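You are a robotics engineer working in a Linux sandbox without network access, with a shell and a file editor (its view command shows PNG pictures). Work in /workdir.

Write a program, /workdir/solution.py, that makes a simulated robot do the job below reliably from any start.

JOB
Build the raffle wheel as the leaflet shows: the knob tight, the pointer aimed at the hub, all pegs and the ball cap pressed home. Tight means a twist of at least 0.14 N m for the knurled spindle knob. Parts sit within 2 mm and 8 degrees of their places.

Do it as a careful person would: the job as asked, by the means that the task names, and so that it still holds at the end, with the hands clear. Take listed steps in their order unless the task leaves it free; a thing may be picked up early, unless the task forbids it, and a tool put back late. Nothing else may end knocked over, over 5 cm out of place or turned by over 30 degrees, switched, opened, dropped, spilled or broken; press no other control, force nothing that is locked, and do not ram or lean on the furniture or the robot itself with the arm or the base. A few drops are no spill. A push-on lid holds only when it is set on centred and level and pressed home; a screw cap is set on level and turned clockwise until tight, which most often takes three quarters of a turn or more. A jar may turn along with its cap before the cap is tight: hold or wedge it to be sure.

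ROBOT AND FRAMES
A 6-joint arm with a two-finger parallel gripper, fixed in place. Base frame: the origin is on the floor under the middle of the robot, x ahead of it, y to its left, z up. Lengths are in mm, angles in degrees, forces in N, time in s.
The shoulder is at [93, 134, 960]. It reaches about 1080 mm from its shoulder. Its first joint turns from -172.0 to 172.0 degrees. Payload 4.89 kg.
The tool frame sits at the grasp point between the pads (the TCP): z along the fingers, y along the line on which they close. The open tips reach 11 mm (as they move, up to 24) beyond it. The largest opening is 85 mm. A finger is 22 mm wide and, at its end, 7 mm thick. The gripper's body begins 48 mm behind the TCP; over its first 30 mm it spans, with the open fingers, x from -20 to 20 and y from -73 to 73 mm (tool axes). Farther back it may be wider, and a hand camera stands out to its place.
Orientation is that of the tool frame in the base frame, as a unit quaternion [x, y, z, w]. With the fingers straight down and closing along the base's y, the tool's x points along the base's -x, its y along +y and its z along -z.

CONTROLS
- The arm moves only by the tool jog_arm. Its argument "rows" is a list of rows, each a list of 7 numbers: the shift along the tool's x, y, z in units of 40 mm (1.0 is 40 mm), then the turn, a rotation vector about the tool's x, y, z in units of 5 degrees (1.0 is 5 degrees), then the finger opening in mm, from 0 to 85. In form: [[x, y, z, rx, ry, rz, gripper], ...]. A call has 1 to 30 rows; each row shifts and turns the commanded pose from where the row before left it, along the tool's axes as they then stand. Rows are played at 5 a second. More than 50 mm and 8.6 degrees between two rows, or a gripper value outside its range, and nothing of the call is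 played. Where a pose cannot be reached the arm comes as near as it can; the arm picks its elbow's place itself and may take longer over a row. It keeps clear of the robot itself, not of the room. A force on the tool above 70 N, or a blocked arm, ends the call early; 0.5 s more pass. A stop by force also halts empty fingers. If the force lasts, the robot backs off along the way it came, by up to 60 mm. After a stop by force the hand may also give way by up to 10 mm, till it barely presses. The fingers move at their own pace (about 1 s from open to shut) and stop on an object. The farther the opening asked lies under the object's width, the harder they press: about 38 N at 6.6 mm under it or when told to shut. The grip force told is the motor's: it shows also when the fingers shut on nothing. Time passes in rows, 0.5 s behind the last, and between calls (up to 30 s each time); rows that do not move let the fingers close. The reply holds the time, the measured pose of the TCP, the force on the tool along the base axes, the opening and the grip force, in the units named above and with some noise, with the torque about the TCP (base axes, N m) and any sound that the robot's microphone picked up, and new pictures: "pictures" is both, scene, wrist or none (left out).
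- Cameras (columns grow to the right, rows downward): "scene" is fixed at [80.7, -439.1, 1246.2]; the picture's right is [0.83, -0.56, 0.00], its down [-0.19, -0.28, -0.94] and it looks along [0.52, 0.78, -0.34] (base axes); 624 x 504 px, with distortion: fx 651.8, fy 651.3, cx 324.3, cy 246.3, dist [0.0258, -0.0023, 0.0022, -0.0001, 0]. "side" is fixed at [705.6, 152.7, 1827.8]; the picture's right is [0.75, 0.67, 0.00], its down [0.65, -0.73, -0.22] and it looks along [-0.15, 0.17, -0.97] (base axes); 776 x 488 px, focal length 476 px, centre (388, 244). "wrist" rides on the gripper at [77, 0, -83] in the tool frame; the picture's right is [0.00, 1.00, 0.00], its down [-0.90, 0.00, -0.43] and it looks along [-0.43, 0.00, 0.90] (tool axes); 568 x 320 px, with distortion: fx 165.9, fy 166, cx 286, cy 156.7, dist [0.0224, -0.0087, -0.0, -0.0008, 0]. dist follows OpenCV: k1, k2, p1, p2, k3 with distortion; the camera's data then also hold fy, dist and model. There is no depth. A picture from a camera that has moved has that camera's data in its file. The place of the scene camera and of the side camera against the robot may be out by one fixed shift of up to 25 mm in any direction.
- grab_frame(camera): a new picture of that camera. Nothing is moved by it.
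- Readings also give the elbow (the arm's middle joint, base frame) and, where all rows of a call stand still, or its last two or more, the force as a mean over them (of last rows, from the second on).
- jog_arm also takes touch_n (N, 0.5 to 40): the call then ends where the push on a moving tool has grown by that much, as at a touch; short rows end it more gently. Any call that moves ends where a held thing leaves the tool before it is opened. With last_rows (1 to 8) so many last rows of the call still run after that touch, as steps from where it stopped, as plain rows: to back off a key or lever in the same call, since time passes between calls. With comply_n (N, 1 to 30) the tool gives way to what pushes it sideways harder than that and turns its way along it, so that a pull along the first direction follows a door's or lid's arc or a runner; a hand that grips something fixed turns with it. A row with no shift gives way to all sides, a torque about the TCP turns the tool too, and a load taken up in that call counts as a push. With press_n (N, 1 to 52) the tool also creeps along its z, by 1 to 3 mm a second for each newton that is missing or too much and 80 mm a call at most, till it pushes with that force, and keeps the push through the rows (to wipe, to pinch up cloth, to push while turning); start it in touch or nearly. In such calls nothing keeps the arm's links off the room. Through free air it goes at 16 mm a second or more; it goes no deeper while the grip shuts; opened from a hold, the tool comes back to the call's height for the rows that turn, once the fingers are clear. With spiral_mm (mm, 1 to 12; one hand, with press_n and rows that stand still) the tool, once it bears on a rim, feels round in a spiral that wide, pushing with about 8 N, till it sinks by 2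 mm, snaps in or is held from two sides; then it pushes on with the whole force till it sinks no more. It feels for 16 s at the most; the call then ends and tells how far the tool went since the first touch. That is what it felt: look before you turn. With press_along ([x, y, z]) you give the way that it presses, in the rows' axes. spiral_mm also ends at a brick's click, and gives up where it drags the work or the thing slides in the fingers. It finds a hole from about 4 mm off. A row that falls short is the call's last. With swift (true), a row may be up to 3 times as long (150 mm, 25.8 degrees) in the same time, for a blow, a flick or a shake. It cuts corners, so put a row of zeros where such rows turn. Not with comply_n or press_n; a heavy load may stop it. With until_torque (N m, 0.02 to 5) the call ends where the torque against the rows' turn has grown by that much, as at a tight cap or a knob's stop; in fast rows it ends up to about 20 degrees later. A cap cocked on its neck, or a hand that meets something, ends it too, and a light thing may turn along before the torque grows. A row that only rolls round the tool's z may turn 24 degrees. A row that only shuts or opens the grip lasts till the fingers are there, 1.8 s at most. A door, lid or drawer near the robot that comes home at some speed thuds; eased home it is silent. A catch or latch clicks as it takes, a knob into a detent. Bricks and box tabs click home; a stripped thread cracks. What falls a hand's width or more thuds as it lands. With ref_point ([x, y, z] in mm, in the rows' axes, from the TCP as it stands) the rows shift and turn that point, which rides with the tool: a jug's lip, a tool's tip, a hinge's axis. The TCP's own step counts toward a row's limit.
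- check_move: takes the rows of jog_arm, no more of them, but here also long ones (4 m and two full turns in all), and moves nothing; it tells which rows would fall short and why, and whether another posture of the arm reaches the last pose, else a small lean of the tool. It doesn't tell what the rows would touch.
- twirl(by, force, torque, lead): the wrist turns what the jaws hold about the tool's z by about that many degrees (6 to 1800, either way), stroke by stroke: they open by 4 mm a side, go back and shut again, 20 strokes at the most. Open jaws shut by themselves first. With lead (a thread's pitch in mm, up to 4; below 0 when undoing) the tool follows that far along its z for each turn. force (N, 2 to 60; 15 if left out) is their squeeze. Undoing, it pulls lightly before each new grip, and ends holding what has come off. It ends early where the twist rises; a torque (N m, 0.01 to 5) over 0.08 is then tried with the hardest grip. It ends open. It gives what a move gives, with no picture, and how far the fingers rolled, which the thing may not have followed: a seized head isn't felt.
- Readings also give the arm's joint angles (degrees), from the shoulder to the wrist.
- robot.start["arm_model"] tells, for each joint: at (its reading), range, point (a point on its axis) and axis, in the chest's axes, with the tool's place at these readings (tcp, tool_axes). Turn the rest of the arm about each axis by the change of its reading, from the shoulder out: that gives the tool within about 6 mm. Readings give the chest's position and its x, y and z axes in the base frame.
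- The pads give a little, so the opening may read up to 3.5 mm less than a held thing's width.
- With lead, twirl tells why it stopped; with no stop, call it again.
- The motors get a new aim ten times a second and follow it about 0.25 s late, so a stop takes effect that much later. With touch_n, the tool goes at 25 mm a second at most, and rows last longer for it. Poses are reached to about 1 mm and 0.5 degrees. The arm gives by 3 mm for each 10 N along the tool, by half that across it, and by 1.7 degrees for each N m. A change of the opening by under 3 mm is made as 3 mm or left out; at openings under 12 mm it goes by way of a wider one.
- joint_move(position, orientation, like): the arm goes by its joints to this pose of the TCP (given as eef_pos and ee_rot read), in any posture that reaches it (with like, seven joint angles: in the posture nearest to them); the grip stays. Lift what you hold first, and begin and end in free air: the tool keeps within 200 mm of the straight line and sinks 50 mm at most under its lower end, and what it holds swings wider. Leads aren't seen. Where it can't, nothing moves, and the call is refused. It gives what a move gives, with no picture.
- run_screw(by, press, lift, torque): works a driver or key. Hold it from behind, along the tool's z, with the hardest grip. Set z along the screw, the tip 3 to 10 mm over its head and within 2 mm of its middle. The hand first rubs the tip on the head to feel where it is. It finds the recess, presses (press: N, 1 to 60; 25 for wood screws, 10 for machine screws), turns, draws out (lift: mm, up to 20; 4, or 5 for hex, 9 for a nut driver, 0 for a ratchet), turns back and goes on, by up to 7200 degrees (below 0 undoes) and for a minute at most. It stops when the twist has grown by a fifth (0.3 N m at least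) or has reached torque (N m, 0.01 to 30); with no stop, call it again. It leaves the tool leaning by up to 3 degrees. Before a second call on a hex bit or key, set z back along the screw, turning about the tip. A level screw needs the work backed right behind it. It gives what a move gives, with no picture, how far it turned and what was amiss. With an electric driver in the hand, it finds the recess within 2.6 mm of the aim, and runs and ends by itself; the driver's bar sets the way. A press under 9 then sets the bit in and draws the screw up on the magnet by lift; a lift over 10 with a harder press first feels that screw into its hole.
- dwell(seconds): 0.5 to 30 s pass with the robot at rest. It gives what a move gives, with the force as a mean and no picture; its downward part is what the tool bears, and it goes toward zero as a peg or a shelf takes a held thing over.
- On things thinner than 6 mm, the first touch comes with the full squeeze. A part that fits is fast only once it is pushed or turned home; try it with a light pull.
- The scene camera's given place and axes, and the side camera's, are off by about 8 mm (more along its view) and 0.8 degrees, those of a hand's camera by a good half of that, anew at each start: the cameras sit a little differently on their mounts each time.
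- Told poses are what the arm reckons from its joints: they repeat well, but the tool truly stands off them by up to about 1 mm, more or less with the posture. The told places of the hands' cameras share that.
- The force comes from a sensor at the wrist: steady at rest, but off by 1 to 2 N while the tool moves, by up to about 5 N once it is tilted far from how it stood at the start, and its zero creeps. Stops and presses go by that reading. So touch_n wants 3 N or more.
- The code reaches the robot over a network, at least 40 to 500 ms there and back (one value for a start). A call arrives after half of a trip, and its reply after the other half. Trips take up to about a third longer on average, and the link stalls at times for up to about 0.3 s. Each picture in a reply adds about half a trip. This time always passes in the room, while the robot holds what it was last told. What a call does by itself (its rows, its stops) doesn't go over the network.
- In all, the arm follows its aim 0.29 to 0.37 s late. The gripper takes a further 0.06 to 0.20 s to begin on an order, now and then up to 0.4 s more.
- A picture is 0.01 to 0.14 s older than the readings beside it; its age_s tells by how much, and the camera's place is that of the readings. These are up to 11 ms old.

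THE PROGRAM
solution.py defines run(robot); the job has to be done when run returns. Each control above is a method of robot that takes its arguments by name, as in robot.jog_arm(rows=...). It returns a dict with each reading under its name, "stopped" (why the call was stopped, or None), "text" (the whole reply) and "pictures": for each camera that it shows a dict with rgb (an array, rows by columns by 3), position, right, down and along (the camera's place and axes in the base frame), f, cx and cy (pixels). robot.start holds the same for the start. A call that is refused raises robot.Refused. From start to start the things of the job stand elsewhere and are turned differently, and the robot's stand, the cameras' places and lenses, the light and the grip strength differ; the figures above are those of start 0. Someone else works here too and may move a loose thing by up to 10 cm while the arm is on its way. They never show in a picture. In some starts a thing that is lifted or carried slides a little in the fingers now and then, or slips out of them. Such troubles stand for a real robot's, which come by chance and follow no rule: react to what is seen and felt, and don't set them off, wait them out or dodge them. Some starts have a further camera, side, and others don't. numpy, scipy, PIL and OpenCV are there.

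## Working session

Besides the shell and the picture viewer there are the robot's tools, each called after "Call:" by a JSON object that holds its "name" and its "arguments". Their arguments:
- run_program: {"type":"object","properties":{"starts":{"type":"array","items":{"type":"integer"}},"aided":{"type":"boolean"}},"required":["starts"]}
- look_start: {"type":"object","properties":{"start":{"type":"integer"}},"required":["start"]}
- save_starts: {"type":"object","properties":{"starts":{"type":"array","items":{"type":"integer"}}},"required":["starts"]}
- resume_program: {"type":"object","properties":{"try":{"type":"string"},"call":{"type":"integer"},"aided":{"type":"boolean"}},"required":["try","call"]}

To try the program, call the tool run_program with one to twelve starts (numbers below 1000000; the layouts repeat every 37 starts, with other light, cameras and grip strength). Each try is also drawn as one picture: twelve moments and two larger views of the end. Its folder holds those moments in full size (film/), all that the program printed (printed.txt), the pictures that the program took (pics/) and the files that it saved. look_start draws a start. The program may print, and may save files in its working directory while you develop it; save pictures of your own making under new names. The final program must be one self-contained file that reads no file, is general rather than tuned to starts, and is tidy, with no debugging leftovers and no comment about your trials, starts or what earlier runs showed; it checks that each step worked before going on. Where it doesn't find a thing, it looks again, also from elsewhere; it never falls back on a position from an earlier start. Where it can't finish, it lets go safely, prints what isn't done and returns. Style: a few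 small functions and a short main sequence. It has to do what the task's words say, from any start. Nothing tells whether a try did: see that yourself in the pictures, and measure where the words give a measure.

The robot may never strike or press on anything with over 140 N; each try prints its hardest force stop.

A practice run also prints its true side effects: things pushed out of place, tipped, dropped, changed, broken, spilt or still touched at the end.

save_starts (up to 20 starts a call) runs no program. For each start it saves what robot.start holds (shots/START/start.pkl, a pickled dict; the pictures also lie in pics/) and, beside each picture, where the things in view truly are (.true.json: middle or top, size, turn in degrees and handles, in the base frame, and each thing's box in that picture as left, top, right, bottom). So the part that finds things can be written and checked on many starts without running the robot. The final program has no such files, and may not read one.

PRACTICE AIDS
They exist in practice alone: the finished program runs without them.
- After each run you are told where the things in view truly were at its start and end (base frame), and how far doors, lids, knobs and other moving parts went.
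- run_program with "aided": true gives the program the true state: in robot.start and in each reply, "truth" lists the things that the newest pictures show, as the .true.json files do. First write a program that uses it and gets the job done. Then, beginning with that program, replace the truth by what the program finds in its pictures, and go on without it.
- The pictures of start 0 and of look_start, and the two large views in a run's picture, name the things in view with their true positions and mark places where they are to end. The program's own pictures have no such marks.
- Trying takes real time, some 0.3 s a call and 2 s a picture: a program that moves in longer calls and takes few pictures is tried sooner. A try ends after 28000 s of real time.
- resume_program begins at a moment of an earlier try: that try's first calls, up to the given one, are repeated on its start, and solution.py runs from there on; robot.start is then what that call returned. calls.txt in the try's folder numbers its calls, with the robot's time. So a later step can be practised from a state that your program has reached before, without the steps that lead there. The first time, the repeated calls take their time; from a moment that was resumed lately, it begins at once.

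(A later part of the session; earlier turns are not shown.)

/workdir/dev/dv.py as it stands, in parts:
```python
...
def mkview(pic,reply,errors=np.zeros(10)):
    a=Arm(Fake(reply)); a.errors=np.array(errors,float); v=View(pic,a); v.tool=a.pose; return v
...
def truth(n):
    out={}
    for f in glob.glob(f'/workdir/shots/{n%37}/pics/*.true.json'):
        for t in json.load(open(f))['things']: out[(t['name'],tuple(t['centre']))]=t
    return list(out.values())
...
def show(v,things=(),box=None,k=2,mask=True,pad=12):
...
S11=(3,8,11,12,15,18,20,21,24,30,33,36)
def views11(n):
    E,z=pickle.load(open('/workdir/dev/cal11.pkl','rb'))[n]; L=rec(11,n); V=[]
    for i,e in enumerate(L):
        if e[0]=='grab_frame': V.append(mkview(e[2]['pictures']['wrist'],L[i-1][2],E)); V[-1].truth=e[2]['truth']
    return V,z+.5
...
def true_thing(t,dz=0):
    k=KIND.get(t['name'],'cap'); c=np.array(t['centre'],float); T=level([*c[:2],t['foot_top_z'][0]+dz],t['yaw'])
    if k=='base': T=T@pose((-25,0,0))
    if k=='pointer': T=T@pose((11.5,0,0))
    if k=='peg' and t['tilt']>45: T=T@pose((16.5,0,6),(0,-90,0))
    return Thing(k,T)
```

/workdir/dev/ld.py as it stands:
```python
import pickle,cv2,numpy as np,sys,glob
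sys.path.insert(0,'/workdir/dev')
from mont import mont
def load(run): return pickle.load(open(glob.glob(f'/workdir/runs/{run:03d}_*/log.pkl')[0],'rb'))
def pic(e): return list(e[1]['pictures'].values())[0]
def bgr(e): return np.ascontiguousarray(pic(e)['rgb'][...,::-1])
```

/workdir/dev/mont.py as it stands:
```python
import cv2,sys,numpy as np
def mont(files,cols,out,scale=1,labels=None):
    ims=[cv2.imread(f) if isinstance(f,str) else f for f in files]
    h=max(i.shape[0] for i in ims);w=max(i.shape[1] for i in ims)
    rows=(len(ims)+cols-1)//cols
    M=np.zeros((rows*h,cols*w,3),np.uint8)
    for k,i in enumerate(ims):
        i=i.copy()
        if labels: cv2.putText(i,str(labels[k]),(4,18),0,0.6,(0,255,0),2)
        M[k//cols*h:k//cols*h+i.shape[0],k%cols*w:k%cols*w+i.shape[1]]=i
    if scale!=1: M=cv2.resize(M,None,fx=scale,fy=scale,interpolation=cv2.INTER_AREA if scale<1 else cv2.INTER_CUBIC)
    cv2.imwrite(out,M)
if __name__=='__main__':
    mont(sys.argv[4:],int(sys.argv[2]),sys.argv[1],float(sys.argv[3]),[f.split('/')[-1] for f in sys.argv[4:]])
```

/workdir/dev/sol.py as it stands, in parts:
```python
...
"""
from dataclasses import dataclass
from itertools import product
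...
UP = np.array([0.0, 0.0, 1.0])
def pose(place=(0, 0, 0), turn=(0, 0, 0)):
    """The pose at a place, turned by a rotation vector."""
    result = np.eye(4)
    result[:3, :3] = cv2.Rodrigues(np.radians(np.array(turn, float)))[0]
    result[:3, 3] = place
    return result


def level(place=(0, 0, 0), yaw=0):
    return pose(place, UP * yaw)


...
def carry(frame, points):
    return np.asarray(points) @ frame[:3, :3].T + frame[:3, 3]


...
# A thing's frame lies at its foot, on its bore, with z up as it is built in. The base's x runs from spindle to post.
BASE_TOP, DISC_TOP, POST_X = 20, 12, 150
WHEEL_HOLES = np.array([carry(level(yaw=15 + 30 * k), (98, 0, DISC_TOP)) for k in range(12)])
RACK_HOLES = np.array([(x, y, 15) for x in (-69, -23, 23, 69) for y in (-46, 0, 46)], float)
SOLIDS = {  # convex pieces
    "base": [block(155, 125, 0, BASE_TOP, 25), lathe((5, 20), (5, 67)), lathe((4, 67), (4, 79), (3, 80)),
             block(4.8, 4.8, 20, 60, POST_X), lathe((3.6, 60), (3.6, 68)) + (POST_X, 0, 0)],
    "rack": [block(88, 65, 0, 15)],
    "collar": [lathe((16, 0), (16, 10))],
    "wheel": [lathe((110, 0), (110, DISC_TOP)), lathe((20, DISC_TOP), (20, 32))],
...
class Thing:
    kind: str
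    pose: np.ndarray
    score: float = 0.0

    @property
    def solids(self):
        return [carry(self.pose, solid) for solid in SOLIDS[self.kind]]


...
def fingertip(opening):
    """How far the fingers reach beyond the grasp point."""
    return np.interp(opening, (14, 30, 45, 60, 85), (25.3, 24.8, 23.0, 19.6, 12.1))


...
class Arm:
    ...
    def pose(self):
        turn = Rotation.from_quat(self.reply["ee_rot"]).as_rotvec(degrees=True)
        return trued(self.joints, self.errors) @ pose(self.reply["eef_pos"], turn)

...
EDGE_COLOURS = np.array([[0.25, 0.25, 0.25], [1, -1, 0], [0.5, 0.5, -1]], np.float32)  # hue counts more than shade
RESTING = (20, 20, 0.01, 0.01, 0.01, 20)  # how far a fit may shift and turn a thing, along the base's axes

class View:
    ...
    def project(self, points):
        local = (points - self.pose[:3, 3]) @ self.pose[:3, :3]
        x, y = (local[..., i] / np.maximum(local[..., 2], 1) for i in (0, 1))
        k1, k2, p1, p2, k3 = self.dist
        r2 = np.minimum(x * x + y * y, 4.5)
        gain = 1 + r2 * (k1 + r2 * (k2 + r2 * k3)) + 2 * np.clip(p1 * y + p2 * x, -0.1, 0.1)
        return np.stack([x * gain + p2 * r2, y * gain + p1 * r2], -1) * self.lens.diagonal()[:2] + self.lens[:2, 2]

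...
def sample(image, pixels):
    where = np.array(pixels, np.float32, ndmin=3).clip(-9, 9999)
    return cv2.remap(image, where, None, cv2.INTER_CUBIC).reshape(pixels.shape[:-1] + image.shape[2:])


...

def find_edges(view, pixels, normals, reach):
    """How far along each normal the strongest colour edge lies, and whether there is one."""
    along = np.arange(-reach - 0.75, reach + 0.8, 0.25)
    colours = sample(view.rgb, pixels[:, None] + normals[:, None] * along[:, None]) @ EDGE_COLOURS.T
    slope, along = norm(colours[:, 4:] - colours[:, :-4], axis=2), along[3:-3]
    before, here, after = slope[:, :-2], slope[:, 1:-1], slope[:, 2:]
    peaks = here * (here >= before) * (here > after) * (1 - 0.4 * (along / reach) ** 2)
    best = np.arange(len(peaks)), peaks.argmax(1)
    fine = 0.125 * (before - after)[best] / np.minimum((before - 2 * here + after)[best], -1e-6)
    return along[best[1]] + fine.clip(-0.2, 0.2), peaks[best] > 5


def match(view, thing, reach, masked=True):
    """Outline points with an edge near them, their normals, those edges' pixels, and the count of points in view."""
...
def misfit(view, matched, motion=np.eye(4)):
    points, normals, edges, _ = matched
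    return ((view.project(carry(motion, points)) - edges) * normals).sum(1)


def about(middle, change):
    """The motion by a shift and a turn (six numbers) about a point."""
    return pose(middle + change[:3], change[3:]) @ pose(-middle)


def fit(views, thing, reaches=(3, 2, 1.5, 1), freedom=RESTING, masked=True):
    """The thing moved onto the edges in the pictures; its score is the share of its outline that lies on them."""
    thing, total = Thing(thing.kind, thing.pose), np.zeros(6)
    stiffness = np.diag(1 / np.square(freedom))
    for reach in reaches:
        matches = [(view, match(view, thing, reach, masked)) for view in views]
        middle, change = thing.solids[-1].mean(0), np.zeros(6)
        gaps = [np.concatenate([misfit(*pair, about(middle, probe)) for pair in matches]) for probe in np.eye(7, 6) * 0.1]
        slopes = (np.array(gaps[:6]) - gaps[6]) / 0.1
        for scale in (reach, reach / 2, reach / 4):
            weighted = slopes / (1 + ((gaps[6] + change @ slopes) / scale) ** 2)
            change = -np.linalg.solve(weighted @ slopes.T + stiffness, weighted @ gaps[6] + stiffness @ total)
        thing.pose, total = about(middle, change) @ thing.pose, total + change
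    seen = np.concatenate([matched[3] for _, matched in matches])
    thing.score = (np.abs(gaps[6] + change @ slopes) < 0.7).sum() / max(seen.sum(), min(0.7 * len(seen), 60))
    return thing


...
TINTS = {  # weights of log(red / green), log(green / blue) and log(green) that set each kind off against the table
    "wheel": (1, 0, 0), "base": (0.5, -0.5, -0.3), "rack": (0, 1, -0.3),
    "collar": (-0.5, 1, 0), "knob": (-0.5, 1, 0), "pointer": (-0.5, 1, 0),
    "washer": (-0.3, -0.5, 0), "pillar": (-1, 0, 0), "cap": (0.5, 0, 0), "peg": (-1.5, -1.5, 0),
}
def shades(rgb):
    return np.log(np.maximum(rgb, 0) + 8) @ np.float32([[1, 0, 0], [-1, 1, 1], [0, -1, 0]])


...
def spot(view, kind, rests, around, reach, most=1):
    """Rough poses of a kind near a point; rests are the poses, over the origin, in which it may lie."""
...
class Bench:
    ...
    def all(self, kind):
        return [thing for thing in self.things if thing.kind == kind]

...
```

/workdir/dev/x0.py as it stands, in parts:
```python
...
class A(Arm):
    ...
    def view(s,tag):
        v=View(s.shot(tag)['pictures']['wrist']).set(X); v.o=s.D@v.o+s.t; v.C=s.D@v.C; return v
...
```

View /tmp/a.png

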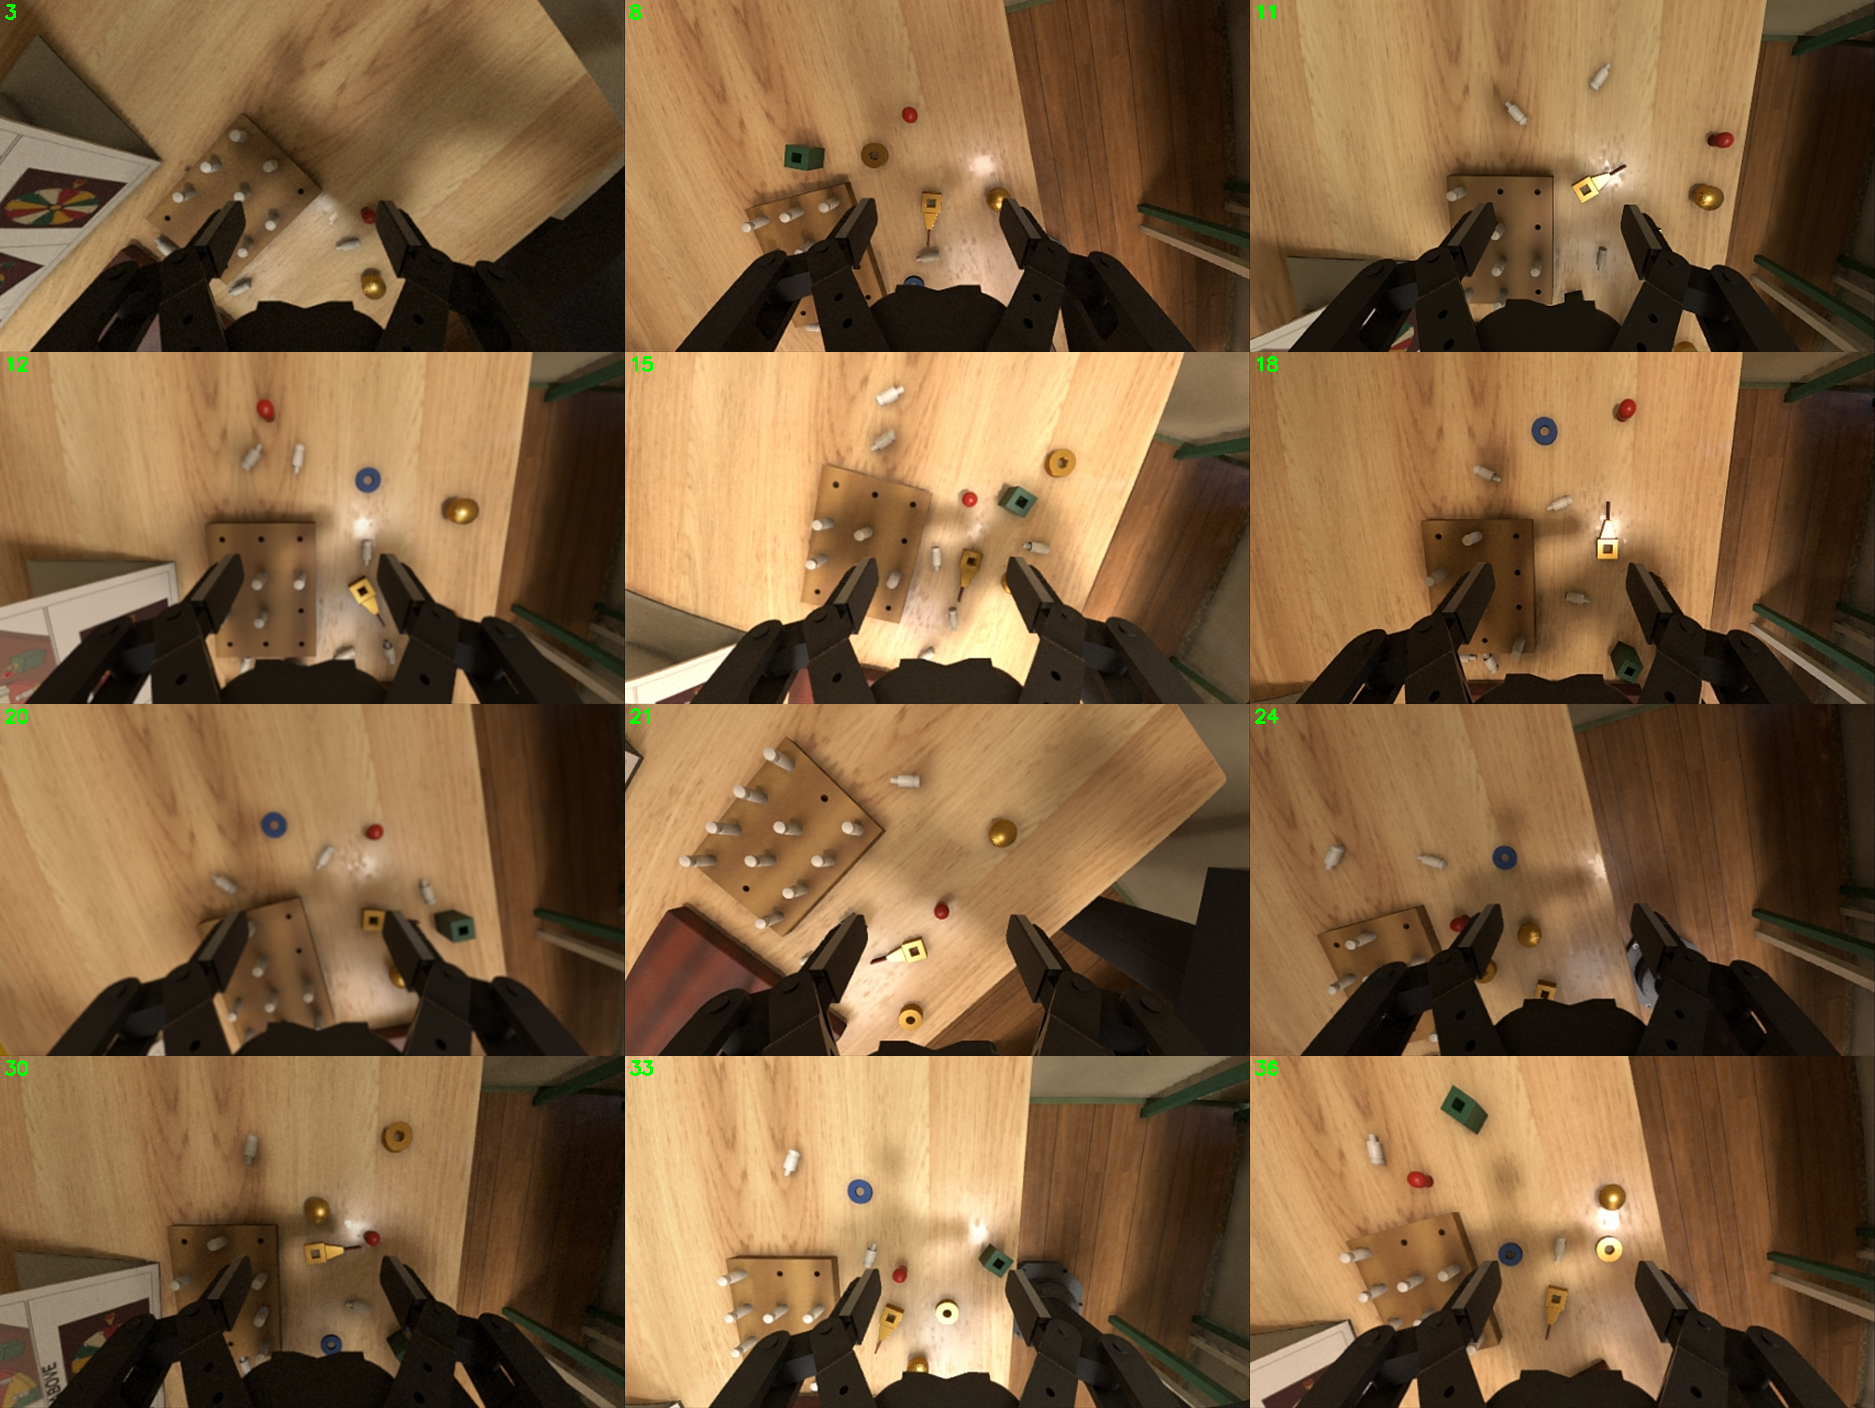

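```bash
cd /workdir; cat > /tmp/t.py <<'E'
import sys,time; sys.path.insert(0,'/workdir/dev')
from dv import *
ims=[];lab=[]
for n in (8,11,18,20,33,36):
    V,z=views11(n); V=V[5:9]; c=0
    for t in sorted(truth(n),key=lambda t:(t['name'],t['tilt'])):
        th=true_thing(t,z-750)
        if th.kind in('wheel','base'): continue
        if th.kind=='peg':
            c+=1
            if c not in (1,2,8,9): continue
        f=fit(V,th); v=min(V,key=lambda v:norm(v.pose[:3,3]-f.pose[:3,3])+1000*(1-match(v,f,1)[3].mean())); ims.append(show(v,[f],'auto',210,pad=6)); lab.append(f'{n} {f.score:.2f}')
mont(ims,9,'/tmp/a.png',1,lab)
E
python3 /tmp/t.py
```

```text
(no output)
```

View /tmp/a.png

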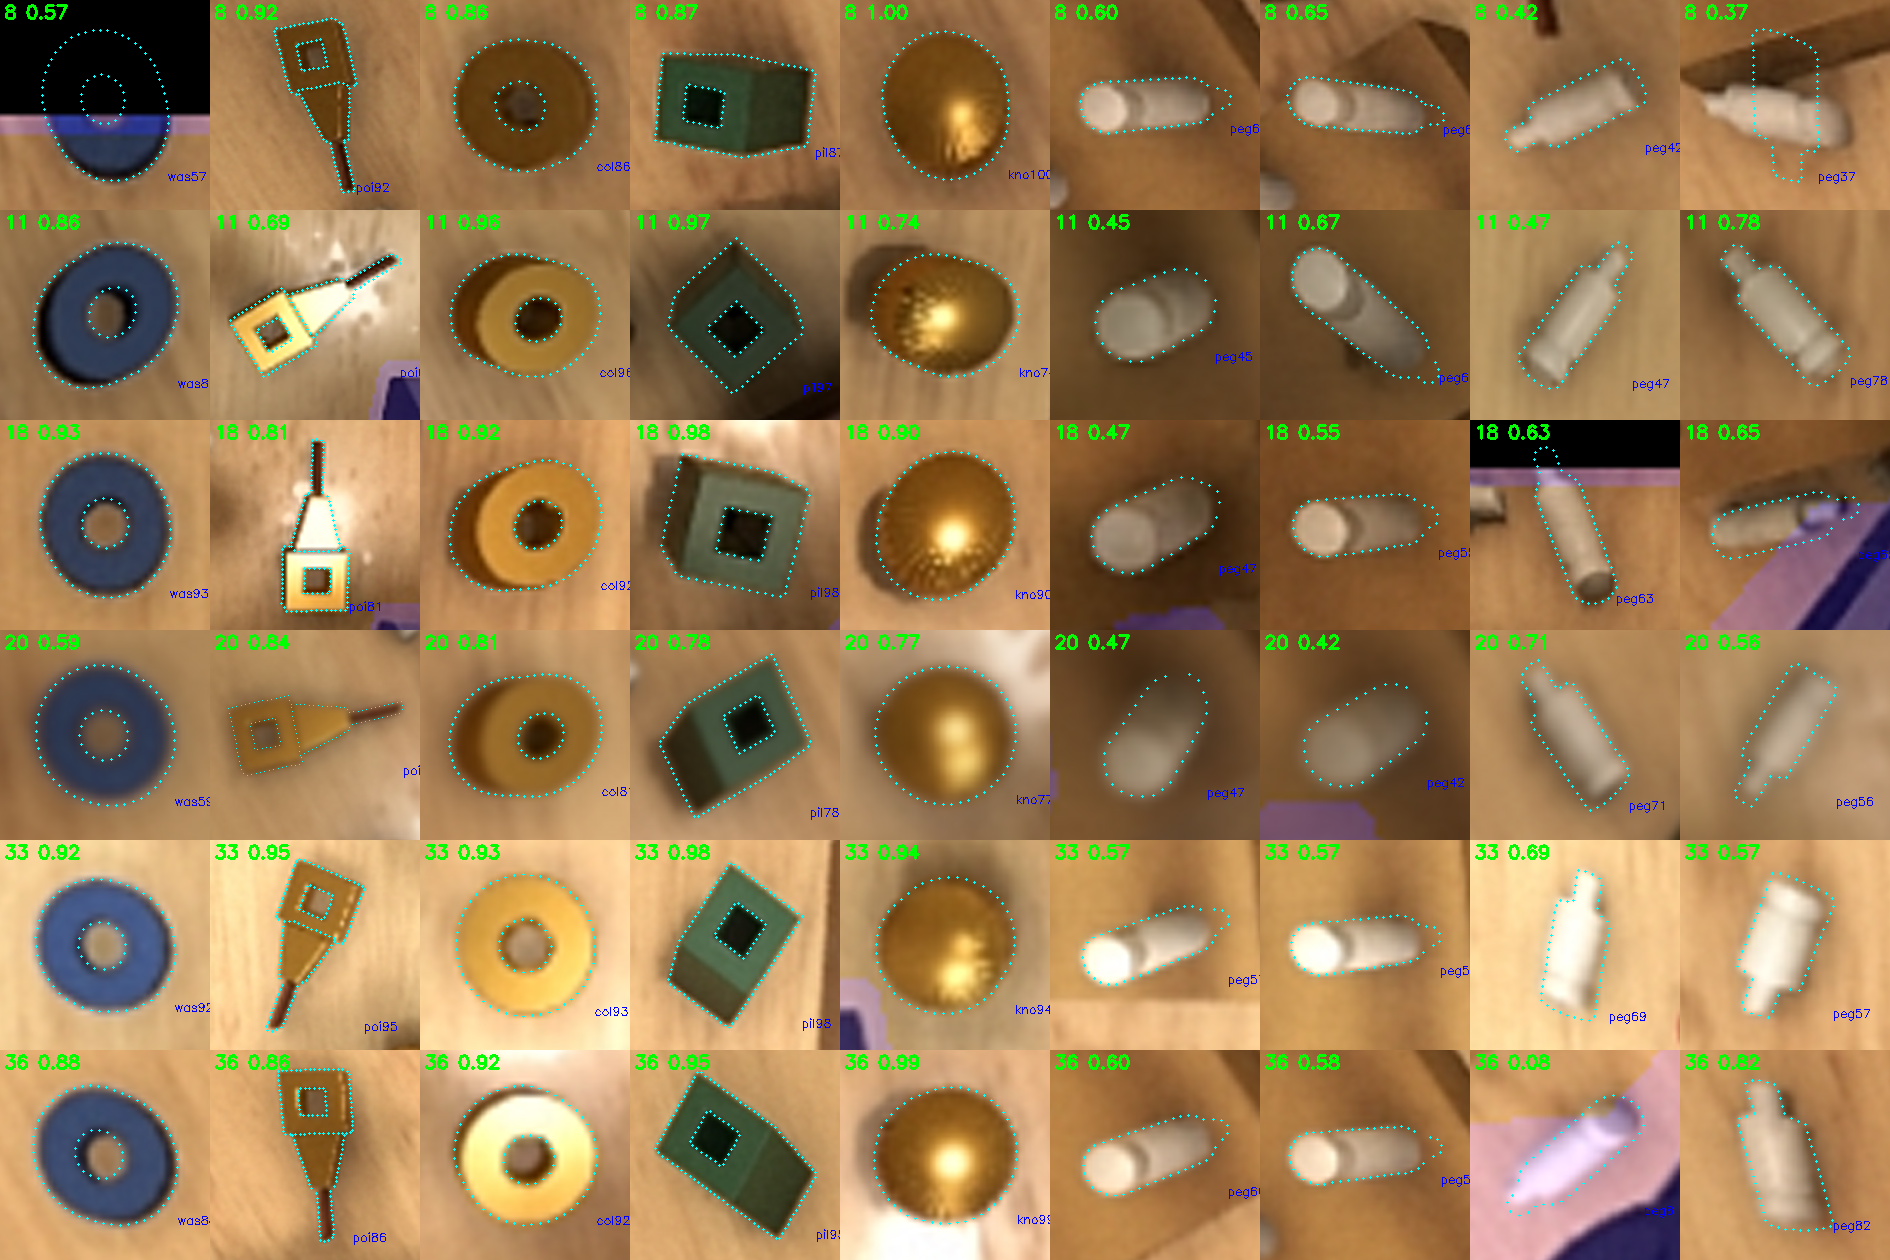

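```bash
cd /workdir; cat > /tmp/t.py <<'E'
import sys,time,copy; sys.path.insert(0,'/workdir/dev')
from dv import *
from ld import load,pic
ims=[]
def both(v,box,k):
    w=copy.copy(v); c=v.rgb; s=(c[...,0]-c[...,2])/(c[...,0]+c[...,2]+10); w.rgb=np.dstack([255-s*500]*3)
    return [show(v,[],box,k,False),show(w,[],box,k,False)]
for n in (3,11,12,20,30,15):
    ims+=both(views11(n)[0][5],[130,90,390,270],1.8)
E9=[-2.61,-3.43,0.74,0.27,-0.57,0.08,-0.11,0.18,0.37,0.32]; L=load(10)
for i in (4,27,5,28): ims+=both(mkview(pic(L[i]),L[i][2],E9),[245,155,349,227],4.5)
mont(ims,4,'/tmp/a.png',1)
E
python3 /tmp/t.py
```

```text
(no output)
```

View /tmp/a.png

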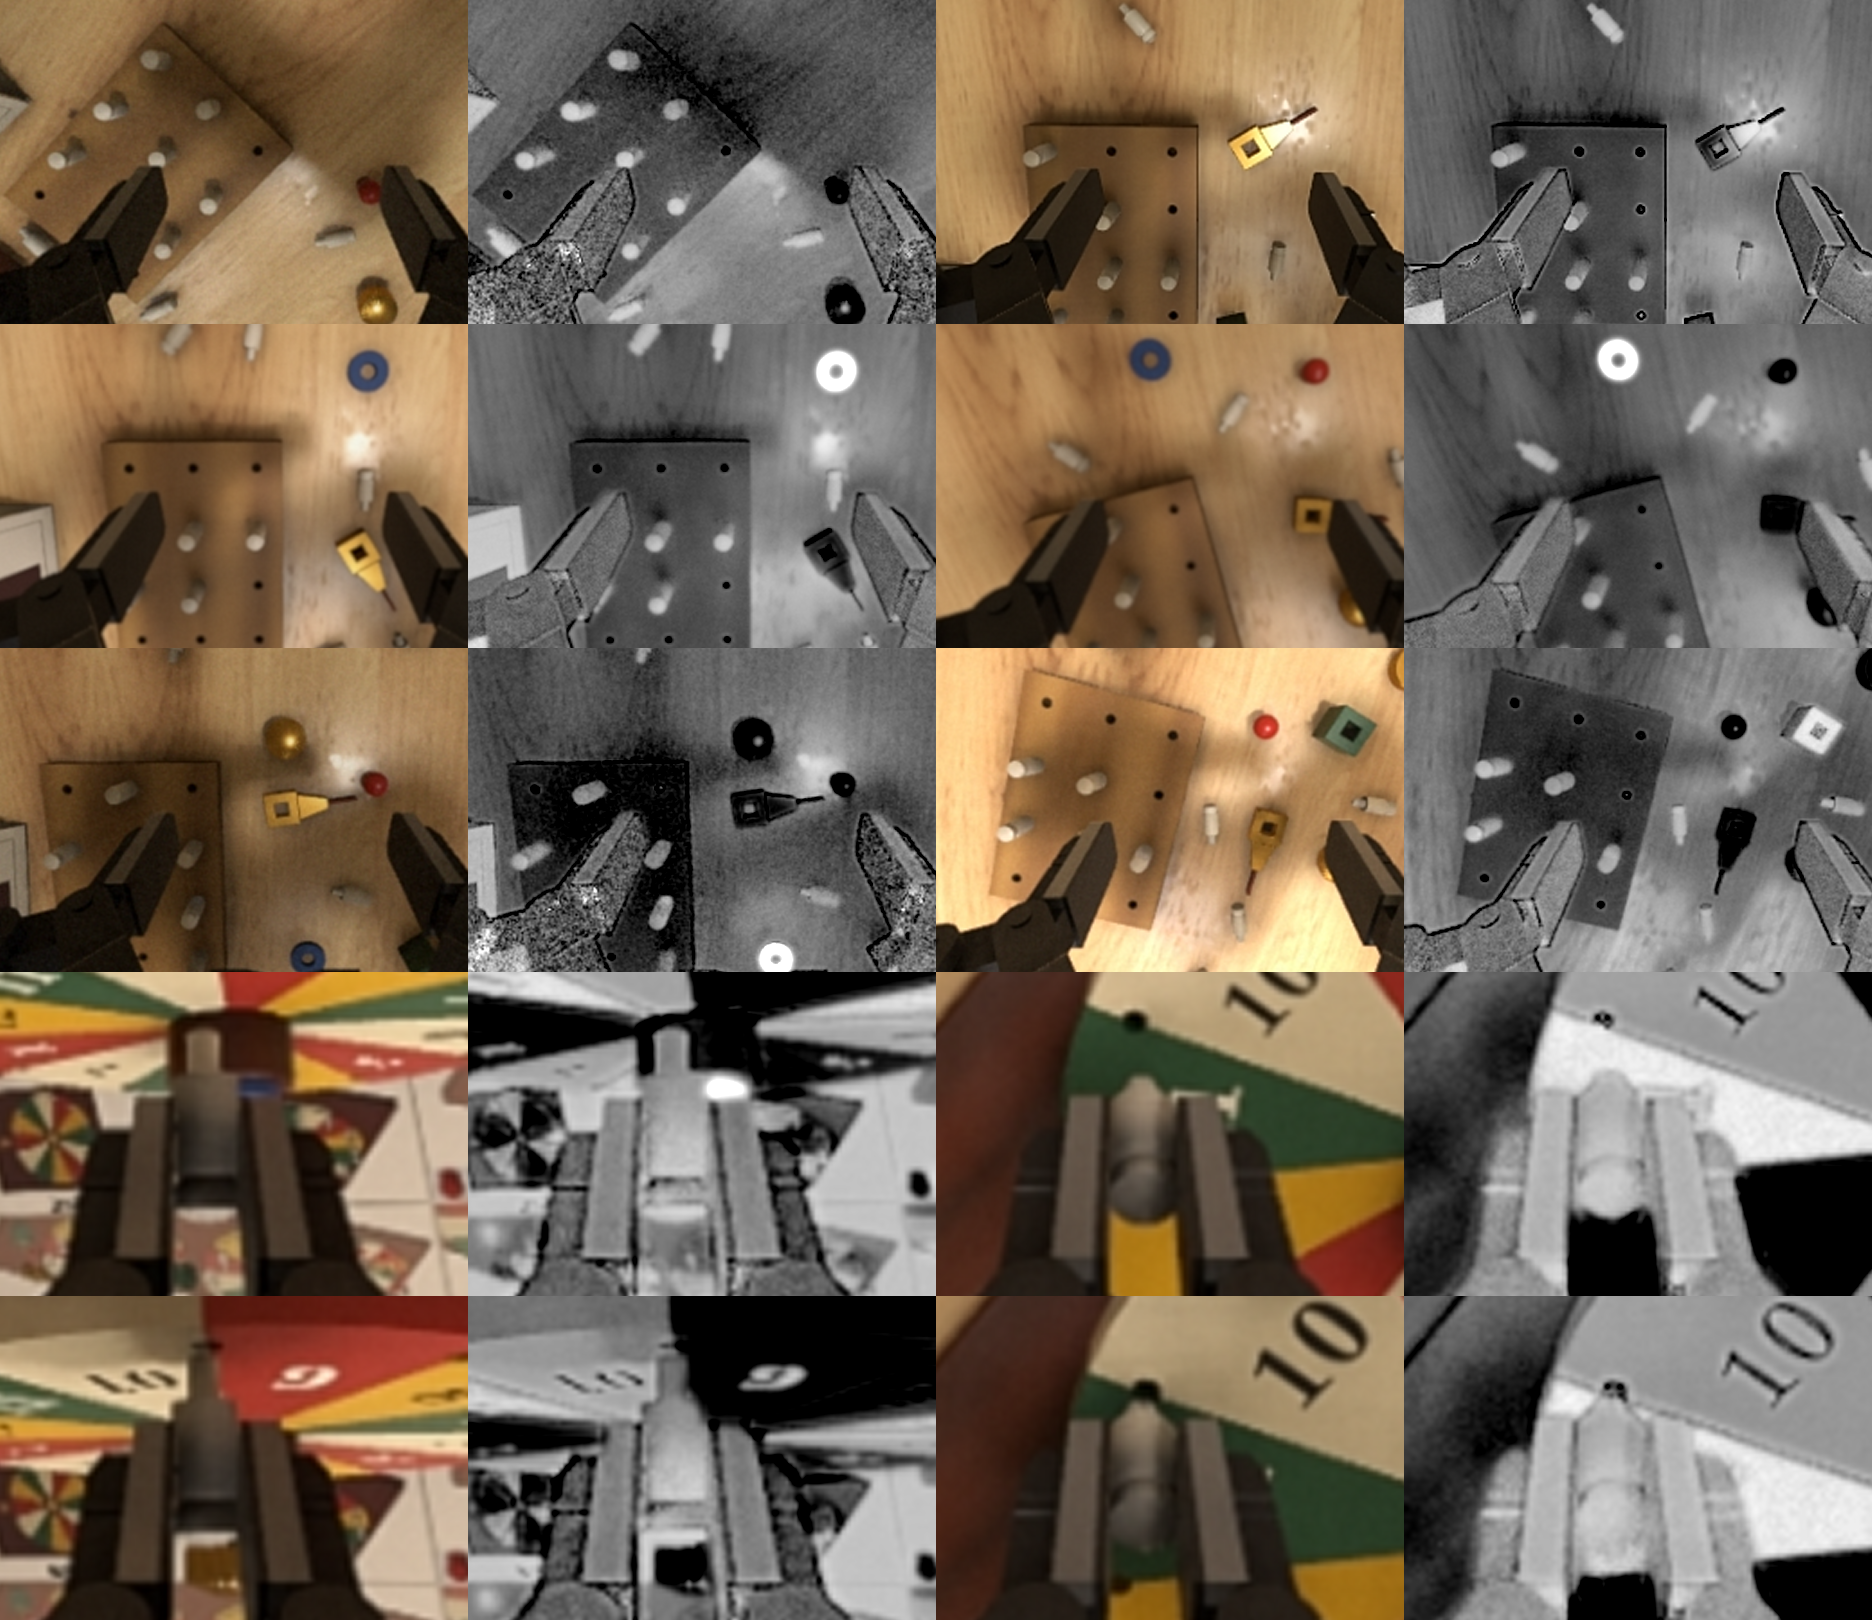

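```bash
cd /workdir; python3 - <<'E'
s=open('src/d_view.py').read()
s=s.replace("def find_edges(view, pixels, normals, reach):","def find_edges(view, pixels, normals, reach, flatten):")
s=s.replace("""    colours = sample(view.rgb, pixels[:, None] + normals[:, None] * along[:, None]) @ EDGE_COLOURS.T
""","""    colours = sample(view.rgb, pixels[:, None] + normals[:, None] * along[:, None])
    colours = colours @ EDGE_COLOURS.T * (150 / (np.abs(colours).mean(2, keepdims=True) + 8)) ** flatten
""")
s=s.replace("find_edges(view, pixels, normals, reach)\n","find_edges(view, pixels, normals, reach, FLATTEN[thing.kind])\n")
s=s.replace("RESTING = ","FLATTEN = dict.fromkeys(SOLIDS, 0.3)\nRESTING = ")
s=s.replace("Thing(thing.kind, thing.pose), np","replace(thing), np")
open('src/d_view.py','w').write(s)
s=open('src/b_kit.py').read()
s=s.replace("    score: float = 0.0\n","    score: float = 0.0\n    sunk: bool = False  # its first piece is in a hole\n").replace("SOLIDS[self.kind]]","SOLIDS[self.kind][self.sunk:]]")
s=s.replace("= 20, 12, 150","= 20.4, 11.5, 150")
open('src/b_kit.py','w').write(s)
s=open('src/c_arm.py').read()
s=s.replace("(25.3, 24.8, 23.0, 19.6, 12.1)","(24.5, 24.0, 22.2, 18.8, 11.3)")
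open('src/c_arm.py','w').write(s)
E
sed -i 's/import dataclass/import dataclass, replace/' src/a_geo.py; cat src/*.py > dev/sol.py
cat > /tmp/t.py <<'E'
import sys,time; sys.path.insert(0,'/workdir/dev')
from dv import *
from collections import defaultdict
D={n:views11(n) for n in S11}
for g in (0,.4,.7,.85,1):
  for k in sol.FLATTEN: sol.FLATTEN[k]=g
  R=defaultdict(list)
  for n in S11:
    V,z=D[n]; V=V[5:9]
    for t in truth(n):
        th=true_thing(t,z-750)
        if th.kind in('wheel','base'): continue
        th.sunk=th.kind=='peg' and t['tilt']<45
        U=[v for v in V if match(v,th,1)[3].mean()>.98 and norm((v.pose-th.pose)[:2,3])<170]
        if len(U)<2: continue
        F=[fit([v],th) for v in U]; P=np.array([f.solids[-1].mean(0)[:2] for f in F]); 
        for f,p in zip(F,P): R[th.kind+'S'*th.sunk].append((norm(p-P.mean(0))*np.sqrt(len(U)/(len(U)-1)),f.score))
  print(g,' | '.join(f'{k} {len(r)} {np.median(np.array(r)[:,0]):.2f} {np.percentile(np.array(r)[:,0],85):.2f} s{np.median(np.array(r)[:,1]):.2f}' for k,r in sorted(R.items())))
E
python3 /tmp/t.py
```

```text
0 collar 4 0.39 0.51 s0.95 | knob 4 0.46 0.57 s0.91 | peg 28 1.04 1.57 s0.72 | pegS 12 1.40 1.56 s0.86 | pointer 8 0.48 0.86 s0.88
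0.4 collar 4 0.33 0.41 s0.91 | knob 4 0.48 0.52 s0.86 | peg 28 0.68 1.01 s0.72 | pegS 12 1.28 1.32 s0.91 | pointer 8 0.55 0.87 s0.87
0.7 collar 4 0.64 0.80 s0.81 | knob 4 0.79 0.83 s0.79 | peg 28 0.86 1.44 s0.73 | pegS 12 1.03 1.11 s0.97 | pointer 8 0.76 1.07 s0.79
0.85 collar 4 0.67 0.82 s0.82 | knob 4 0.85 0.91 s0.78 | peg 28 0.96 1.55 s0.72 | pegS 12 0.88 1.07 s0.97 | pointer 8 0.79 1.03 s0.76
1 collar 4 0.60 0.87 s0.82 | knob 4 0.86 0.91 s0.77 | peg 28 0.90 1.52 s0.73 | pegS 12 0.83 1.03 s1.00 | pointer 8 0.85 1.09 s0.77
```

```bash
cd /workdir; python3 - <<'E'
s=open('src/d_view.py').read()
s=s.replace("FLATTEN = dict.fromkeys(SOLIDS, 0.3)\n","").replace("FLATTEN[thing.kind]",'0.75 if thing.kind == "peg" else 0.3')
i=s.index("    seen = np.concatenate([matched[3]")
s=s[:i]+'''    matches = [(view, match(view, thing, 2.2, masked)) for view in views]
    seen = np.concatenate([matched[3] for _, matched in matches])
    on_edge = sum(np.clip(1.5 - 1.25 * np.abs(misfit(*pair)), 0, 1).sum() for pair in matches)
    return replace(thing, score=on_edge / max(seen.sum(), min(0.7 * len(seen) / len(views), 60)))


'''
open('src/d_view.py','w').write(s)
s=open('src/e_spot.py').read()
s+='''def stands_out(views, thing):
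    """By how much the thing has more of its tint than what lies round it."""
    gains = []
    for view in views:
        rim = cv2.convexHull(view.project(max(thing.solids, key=lambda solid: np.ptp(solid, axis=0).prod())).astype(np.float32))[:, 0]
        inner, outer = (rim.mean(0) + share * (rim - rim.mean(0)) for share in (0.7, 1.4))
        if sample(view.clear, inner).mean() > 0.8:
            gains.append(np.median(shades(sample(view.rgb, inner)), 0) - np.median(shades(sample(view.rgb, outer)), 0))
    return np.median(gains, 0) if gains else np.zeros(3)


def ways_to_lie(kind, height):
    yaws = {"wheel": range(0, 120, 15), "base": range(0, 180, 10), "rack": range(0, 180, 10), "pillar": range(0, 90, 15),
            "pointer": range(0, 360, 15), "peg": range(0, 180, 15)}.get(kind, [0])
    rest = pose((16.5, 0, 6), (0, -90, 0)) if kind == "peg" else pose()
    return [level(UP * height, yaw) @ rest for yaw in yaws]


'''
open('src/e_spot.py','w').write(s)
E
cat src/*.py > dev/sol.py
cat > /tmp/t.py <<'E'
import sys,time; sys.path.insert(0,'/workdir/dev')
from dv import *
out=[]
for n in S11:
    V,z=views11(n); V=V[5:9]; T=[true_thing(t,z-750) for t in truth(n)]; t0=time.time()
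    R=[fit(V,fit([v],c,(6,4,2)),(2,1.5)) for v in V for c in spot(v,'rack',ways_to_lie('rack',z),v.pose[:3,3],400,2)]
    rack=max(R,key=lambda t:t.score); print(n,'rack',np.sort([r.score for r in R])[::-1])
    P=[fit(V,Thing('peg',rack.pose@pose(h-9*UP),sunk=True),(2,1.5),(1,1,.01,.01,.01,.01)) for h in RACK_HOLES]
    print('  ',' '.join(f"{p.score:.2f}/{stands_out(V,p)@TINTS['peg']:.1f}" for p in sorted(P,key=lambda p:p.score)))
    for kind in ('collar','knob','pointer','washer','pillar','cap','peg'):
        for iv,v in enumerate(V):
            for c in spot(v,kind,ways_to_lie(kind,z),v.pose[:3,3],300,16 if kind=='peg' else 4):
                m=c.solids[-1].mean(0); alts=[c]
                if kind=='peg': m=carry(c.pose,(0,0,19)); alts.append(replace(c,pose=about(m,np.r_[0,0,0,0,0,180])@c.pose))
                f=max((fit(V,fit([v],a,(4,2.5,1.5)),(2,1.2)) for a in alts),key=lambda t:t.score)
                d=min([norm(t.solids[0 if kind=='pointer' else -1].mean(0)[:2]-f.solids[0 if kind=='pointer' else -1].mean(0)[:2]) for t in T if t.kind==kind]+[999])
                out.append((n,iv,c.score,f,stands_out(V,f),d,(np.abs(carry(inv(rack.pose),m))[:2]<(95,72)).all()))
    print(time.time()-t0)
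pickle.dump(out,open('/tmp/c.pkl','wb'))
E
python3 /tmp/t.py
```

```text
3 rack [0.57 0.35 0.26 0.25 0.24 0.11]
   0.24/-0.0 0.26/-0.1 0.26/-0.1 0.76/0.8 0.76/0.8 0.76/0.7 0.80/0.9 0.81/0.8 0.83/0.9 0.84/0.9 0.86/0.2 0.86/0.8
7.521673202514648
8 rack [0.2  0.19 0.18 0.17 0.16 0.14 0.12]
   0.00/0.0 0.31/-1.0 0.34/0.0 0.35/0.1 0.44/0.0 0.45/-0.2 0.46/-0.0 0.49/-0.2 0.49/-0.1 0.54/0.0 0.59/0.1 0.59/-0.2
7.399557590484619
11 rack [0.61 0.24 0.16 0.1  0.1  0.07 0.06 0.05]
   0.07/-0.0 0.08/-0.1 0.11/0.0 0.14/-0.0 0.79/0.7 0.79/0.8 0.81/0.9 0.83/0.8 0.84/0.7 0.84/0.9 0.91/0.9 0.98/0.8
7.69129204750061
12 rack [0.6  0.19 0.17 0.15 0.11 0.09 0.06 0.06]
   0.04/0.0 0.05/-0.0 0.08/-0.1 0.08/-0.0 0.10/-0.1 0.12/-0.1 0.13/-0.0 0.75/0.8 0.76/0.9 0.83/0.7 0.94/0.7 0.95/0.6
8.026598930358887
15 rack [0.53 0.23 0.18 0.15 0.14 0.13 0.08 0.06]
   0.06/0.0 0.08/0.0 0.09/-0.0 0.09/-0.1 0.13/-0.1 0.19/-0.0 0.20/-0.0 0.77/0.7 0.80/0.9 0.86/0.8 0.89/0.8 0.91/0.8
7.988846302032471
18 rack [0.71 0.23 0.19 0.16 0.14 0.09 0.06]
   0.11/-0.0 0.14/-0.0 0.14/-0.0 0.18/0.0 0.22/0.0 0.23/0.0 0.66/0.7 0.72/0.7 0.72/1.0 0.73/1.1 0.84/1.0 0.88/1.0
7.5318849086761475
20 rack [0.18 0.15 0.09 0.08 0.07 0.07 0.06 0.  ]
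   0.06/0.0 0.06/-0.0 0.09/0.0 0.13/0.1 0.15/0.0 0.15/0.0 0.15/-0.0 0.16/-0.2 0.18/-0.0 0.21/-0.1 0.22/-0.1 0.27/-0.1
7.433575391769409
21 rack [0.54 0.25 0.08]
   0.09/-0.0 0.12/-0.0 0.71/0.7 0.72/0.7 0.72/0.7 0.73/0.7 0.74/0.9 0.74/0.9 0.79/0.9 0.79/0.8 0.80/0.6 0.81/0.9
7.495903253555298
24 rack [0.34 0.25 0.19 0.11 0.09 0.08 0.08]
   0.00/0.0 0.03/0.0 0.03/-0.1 0.18/0.1 0.18/0.2 0.25/0.0 0.29/-0.1 0.33/-0.1 0.36/-0.4 0.38/-0.2 0.50/-0.5 0.52/-0.3
7.384598731994629
30 rack [0.62 0.34 0.24 0.2  0.19 0.15 0.14 0.12]
   0.14/-0.0 0.24/0.0 0.35/-0.1 0.42/-0.0 0.63/0.8 0.67/0.9 0.67/0.6 0.71/0.9 0.79/1.0 0.84/0.7 0.91/0.9 0.95/0.9
7.6637938022613525
33 rack [0.66 0.45 0.15 0.13 0.12 0.09 0.08 0.07]
   0.08/0.0 0.08/-0.1 0.59/0.5 0.66/0.4 0.68/0.5 0.72/0.5 0.76/1.0 0.82/0.9 0.83/0.9 0.84/1.0 0.86/1.0 0.88/1.0
7.485106468200684
36 rack [0.6  0.21 0.16 0.15 0.14 0.12 0.09 0.07]
   0.06/-0.0 0.10/-0.0 0.11/-0.1 0.67/0.5 0.69/0.6 0.72/0.5 0.74/0.5 0.86/0.9 0.88/0.9 0.94/1.0 0.95/0.9 0.96/0.9
7.110137939453125
```

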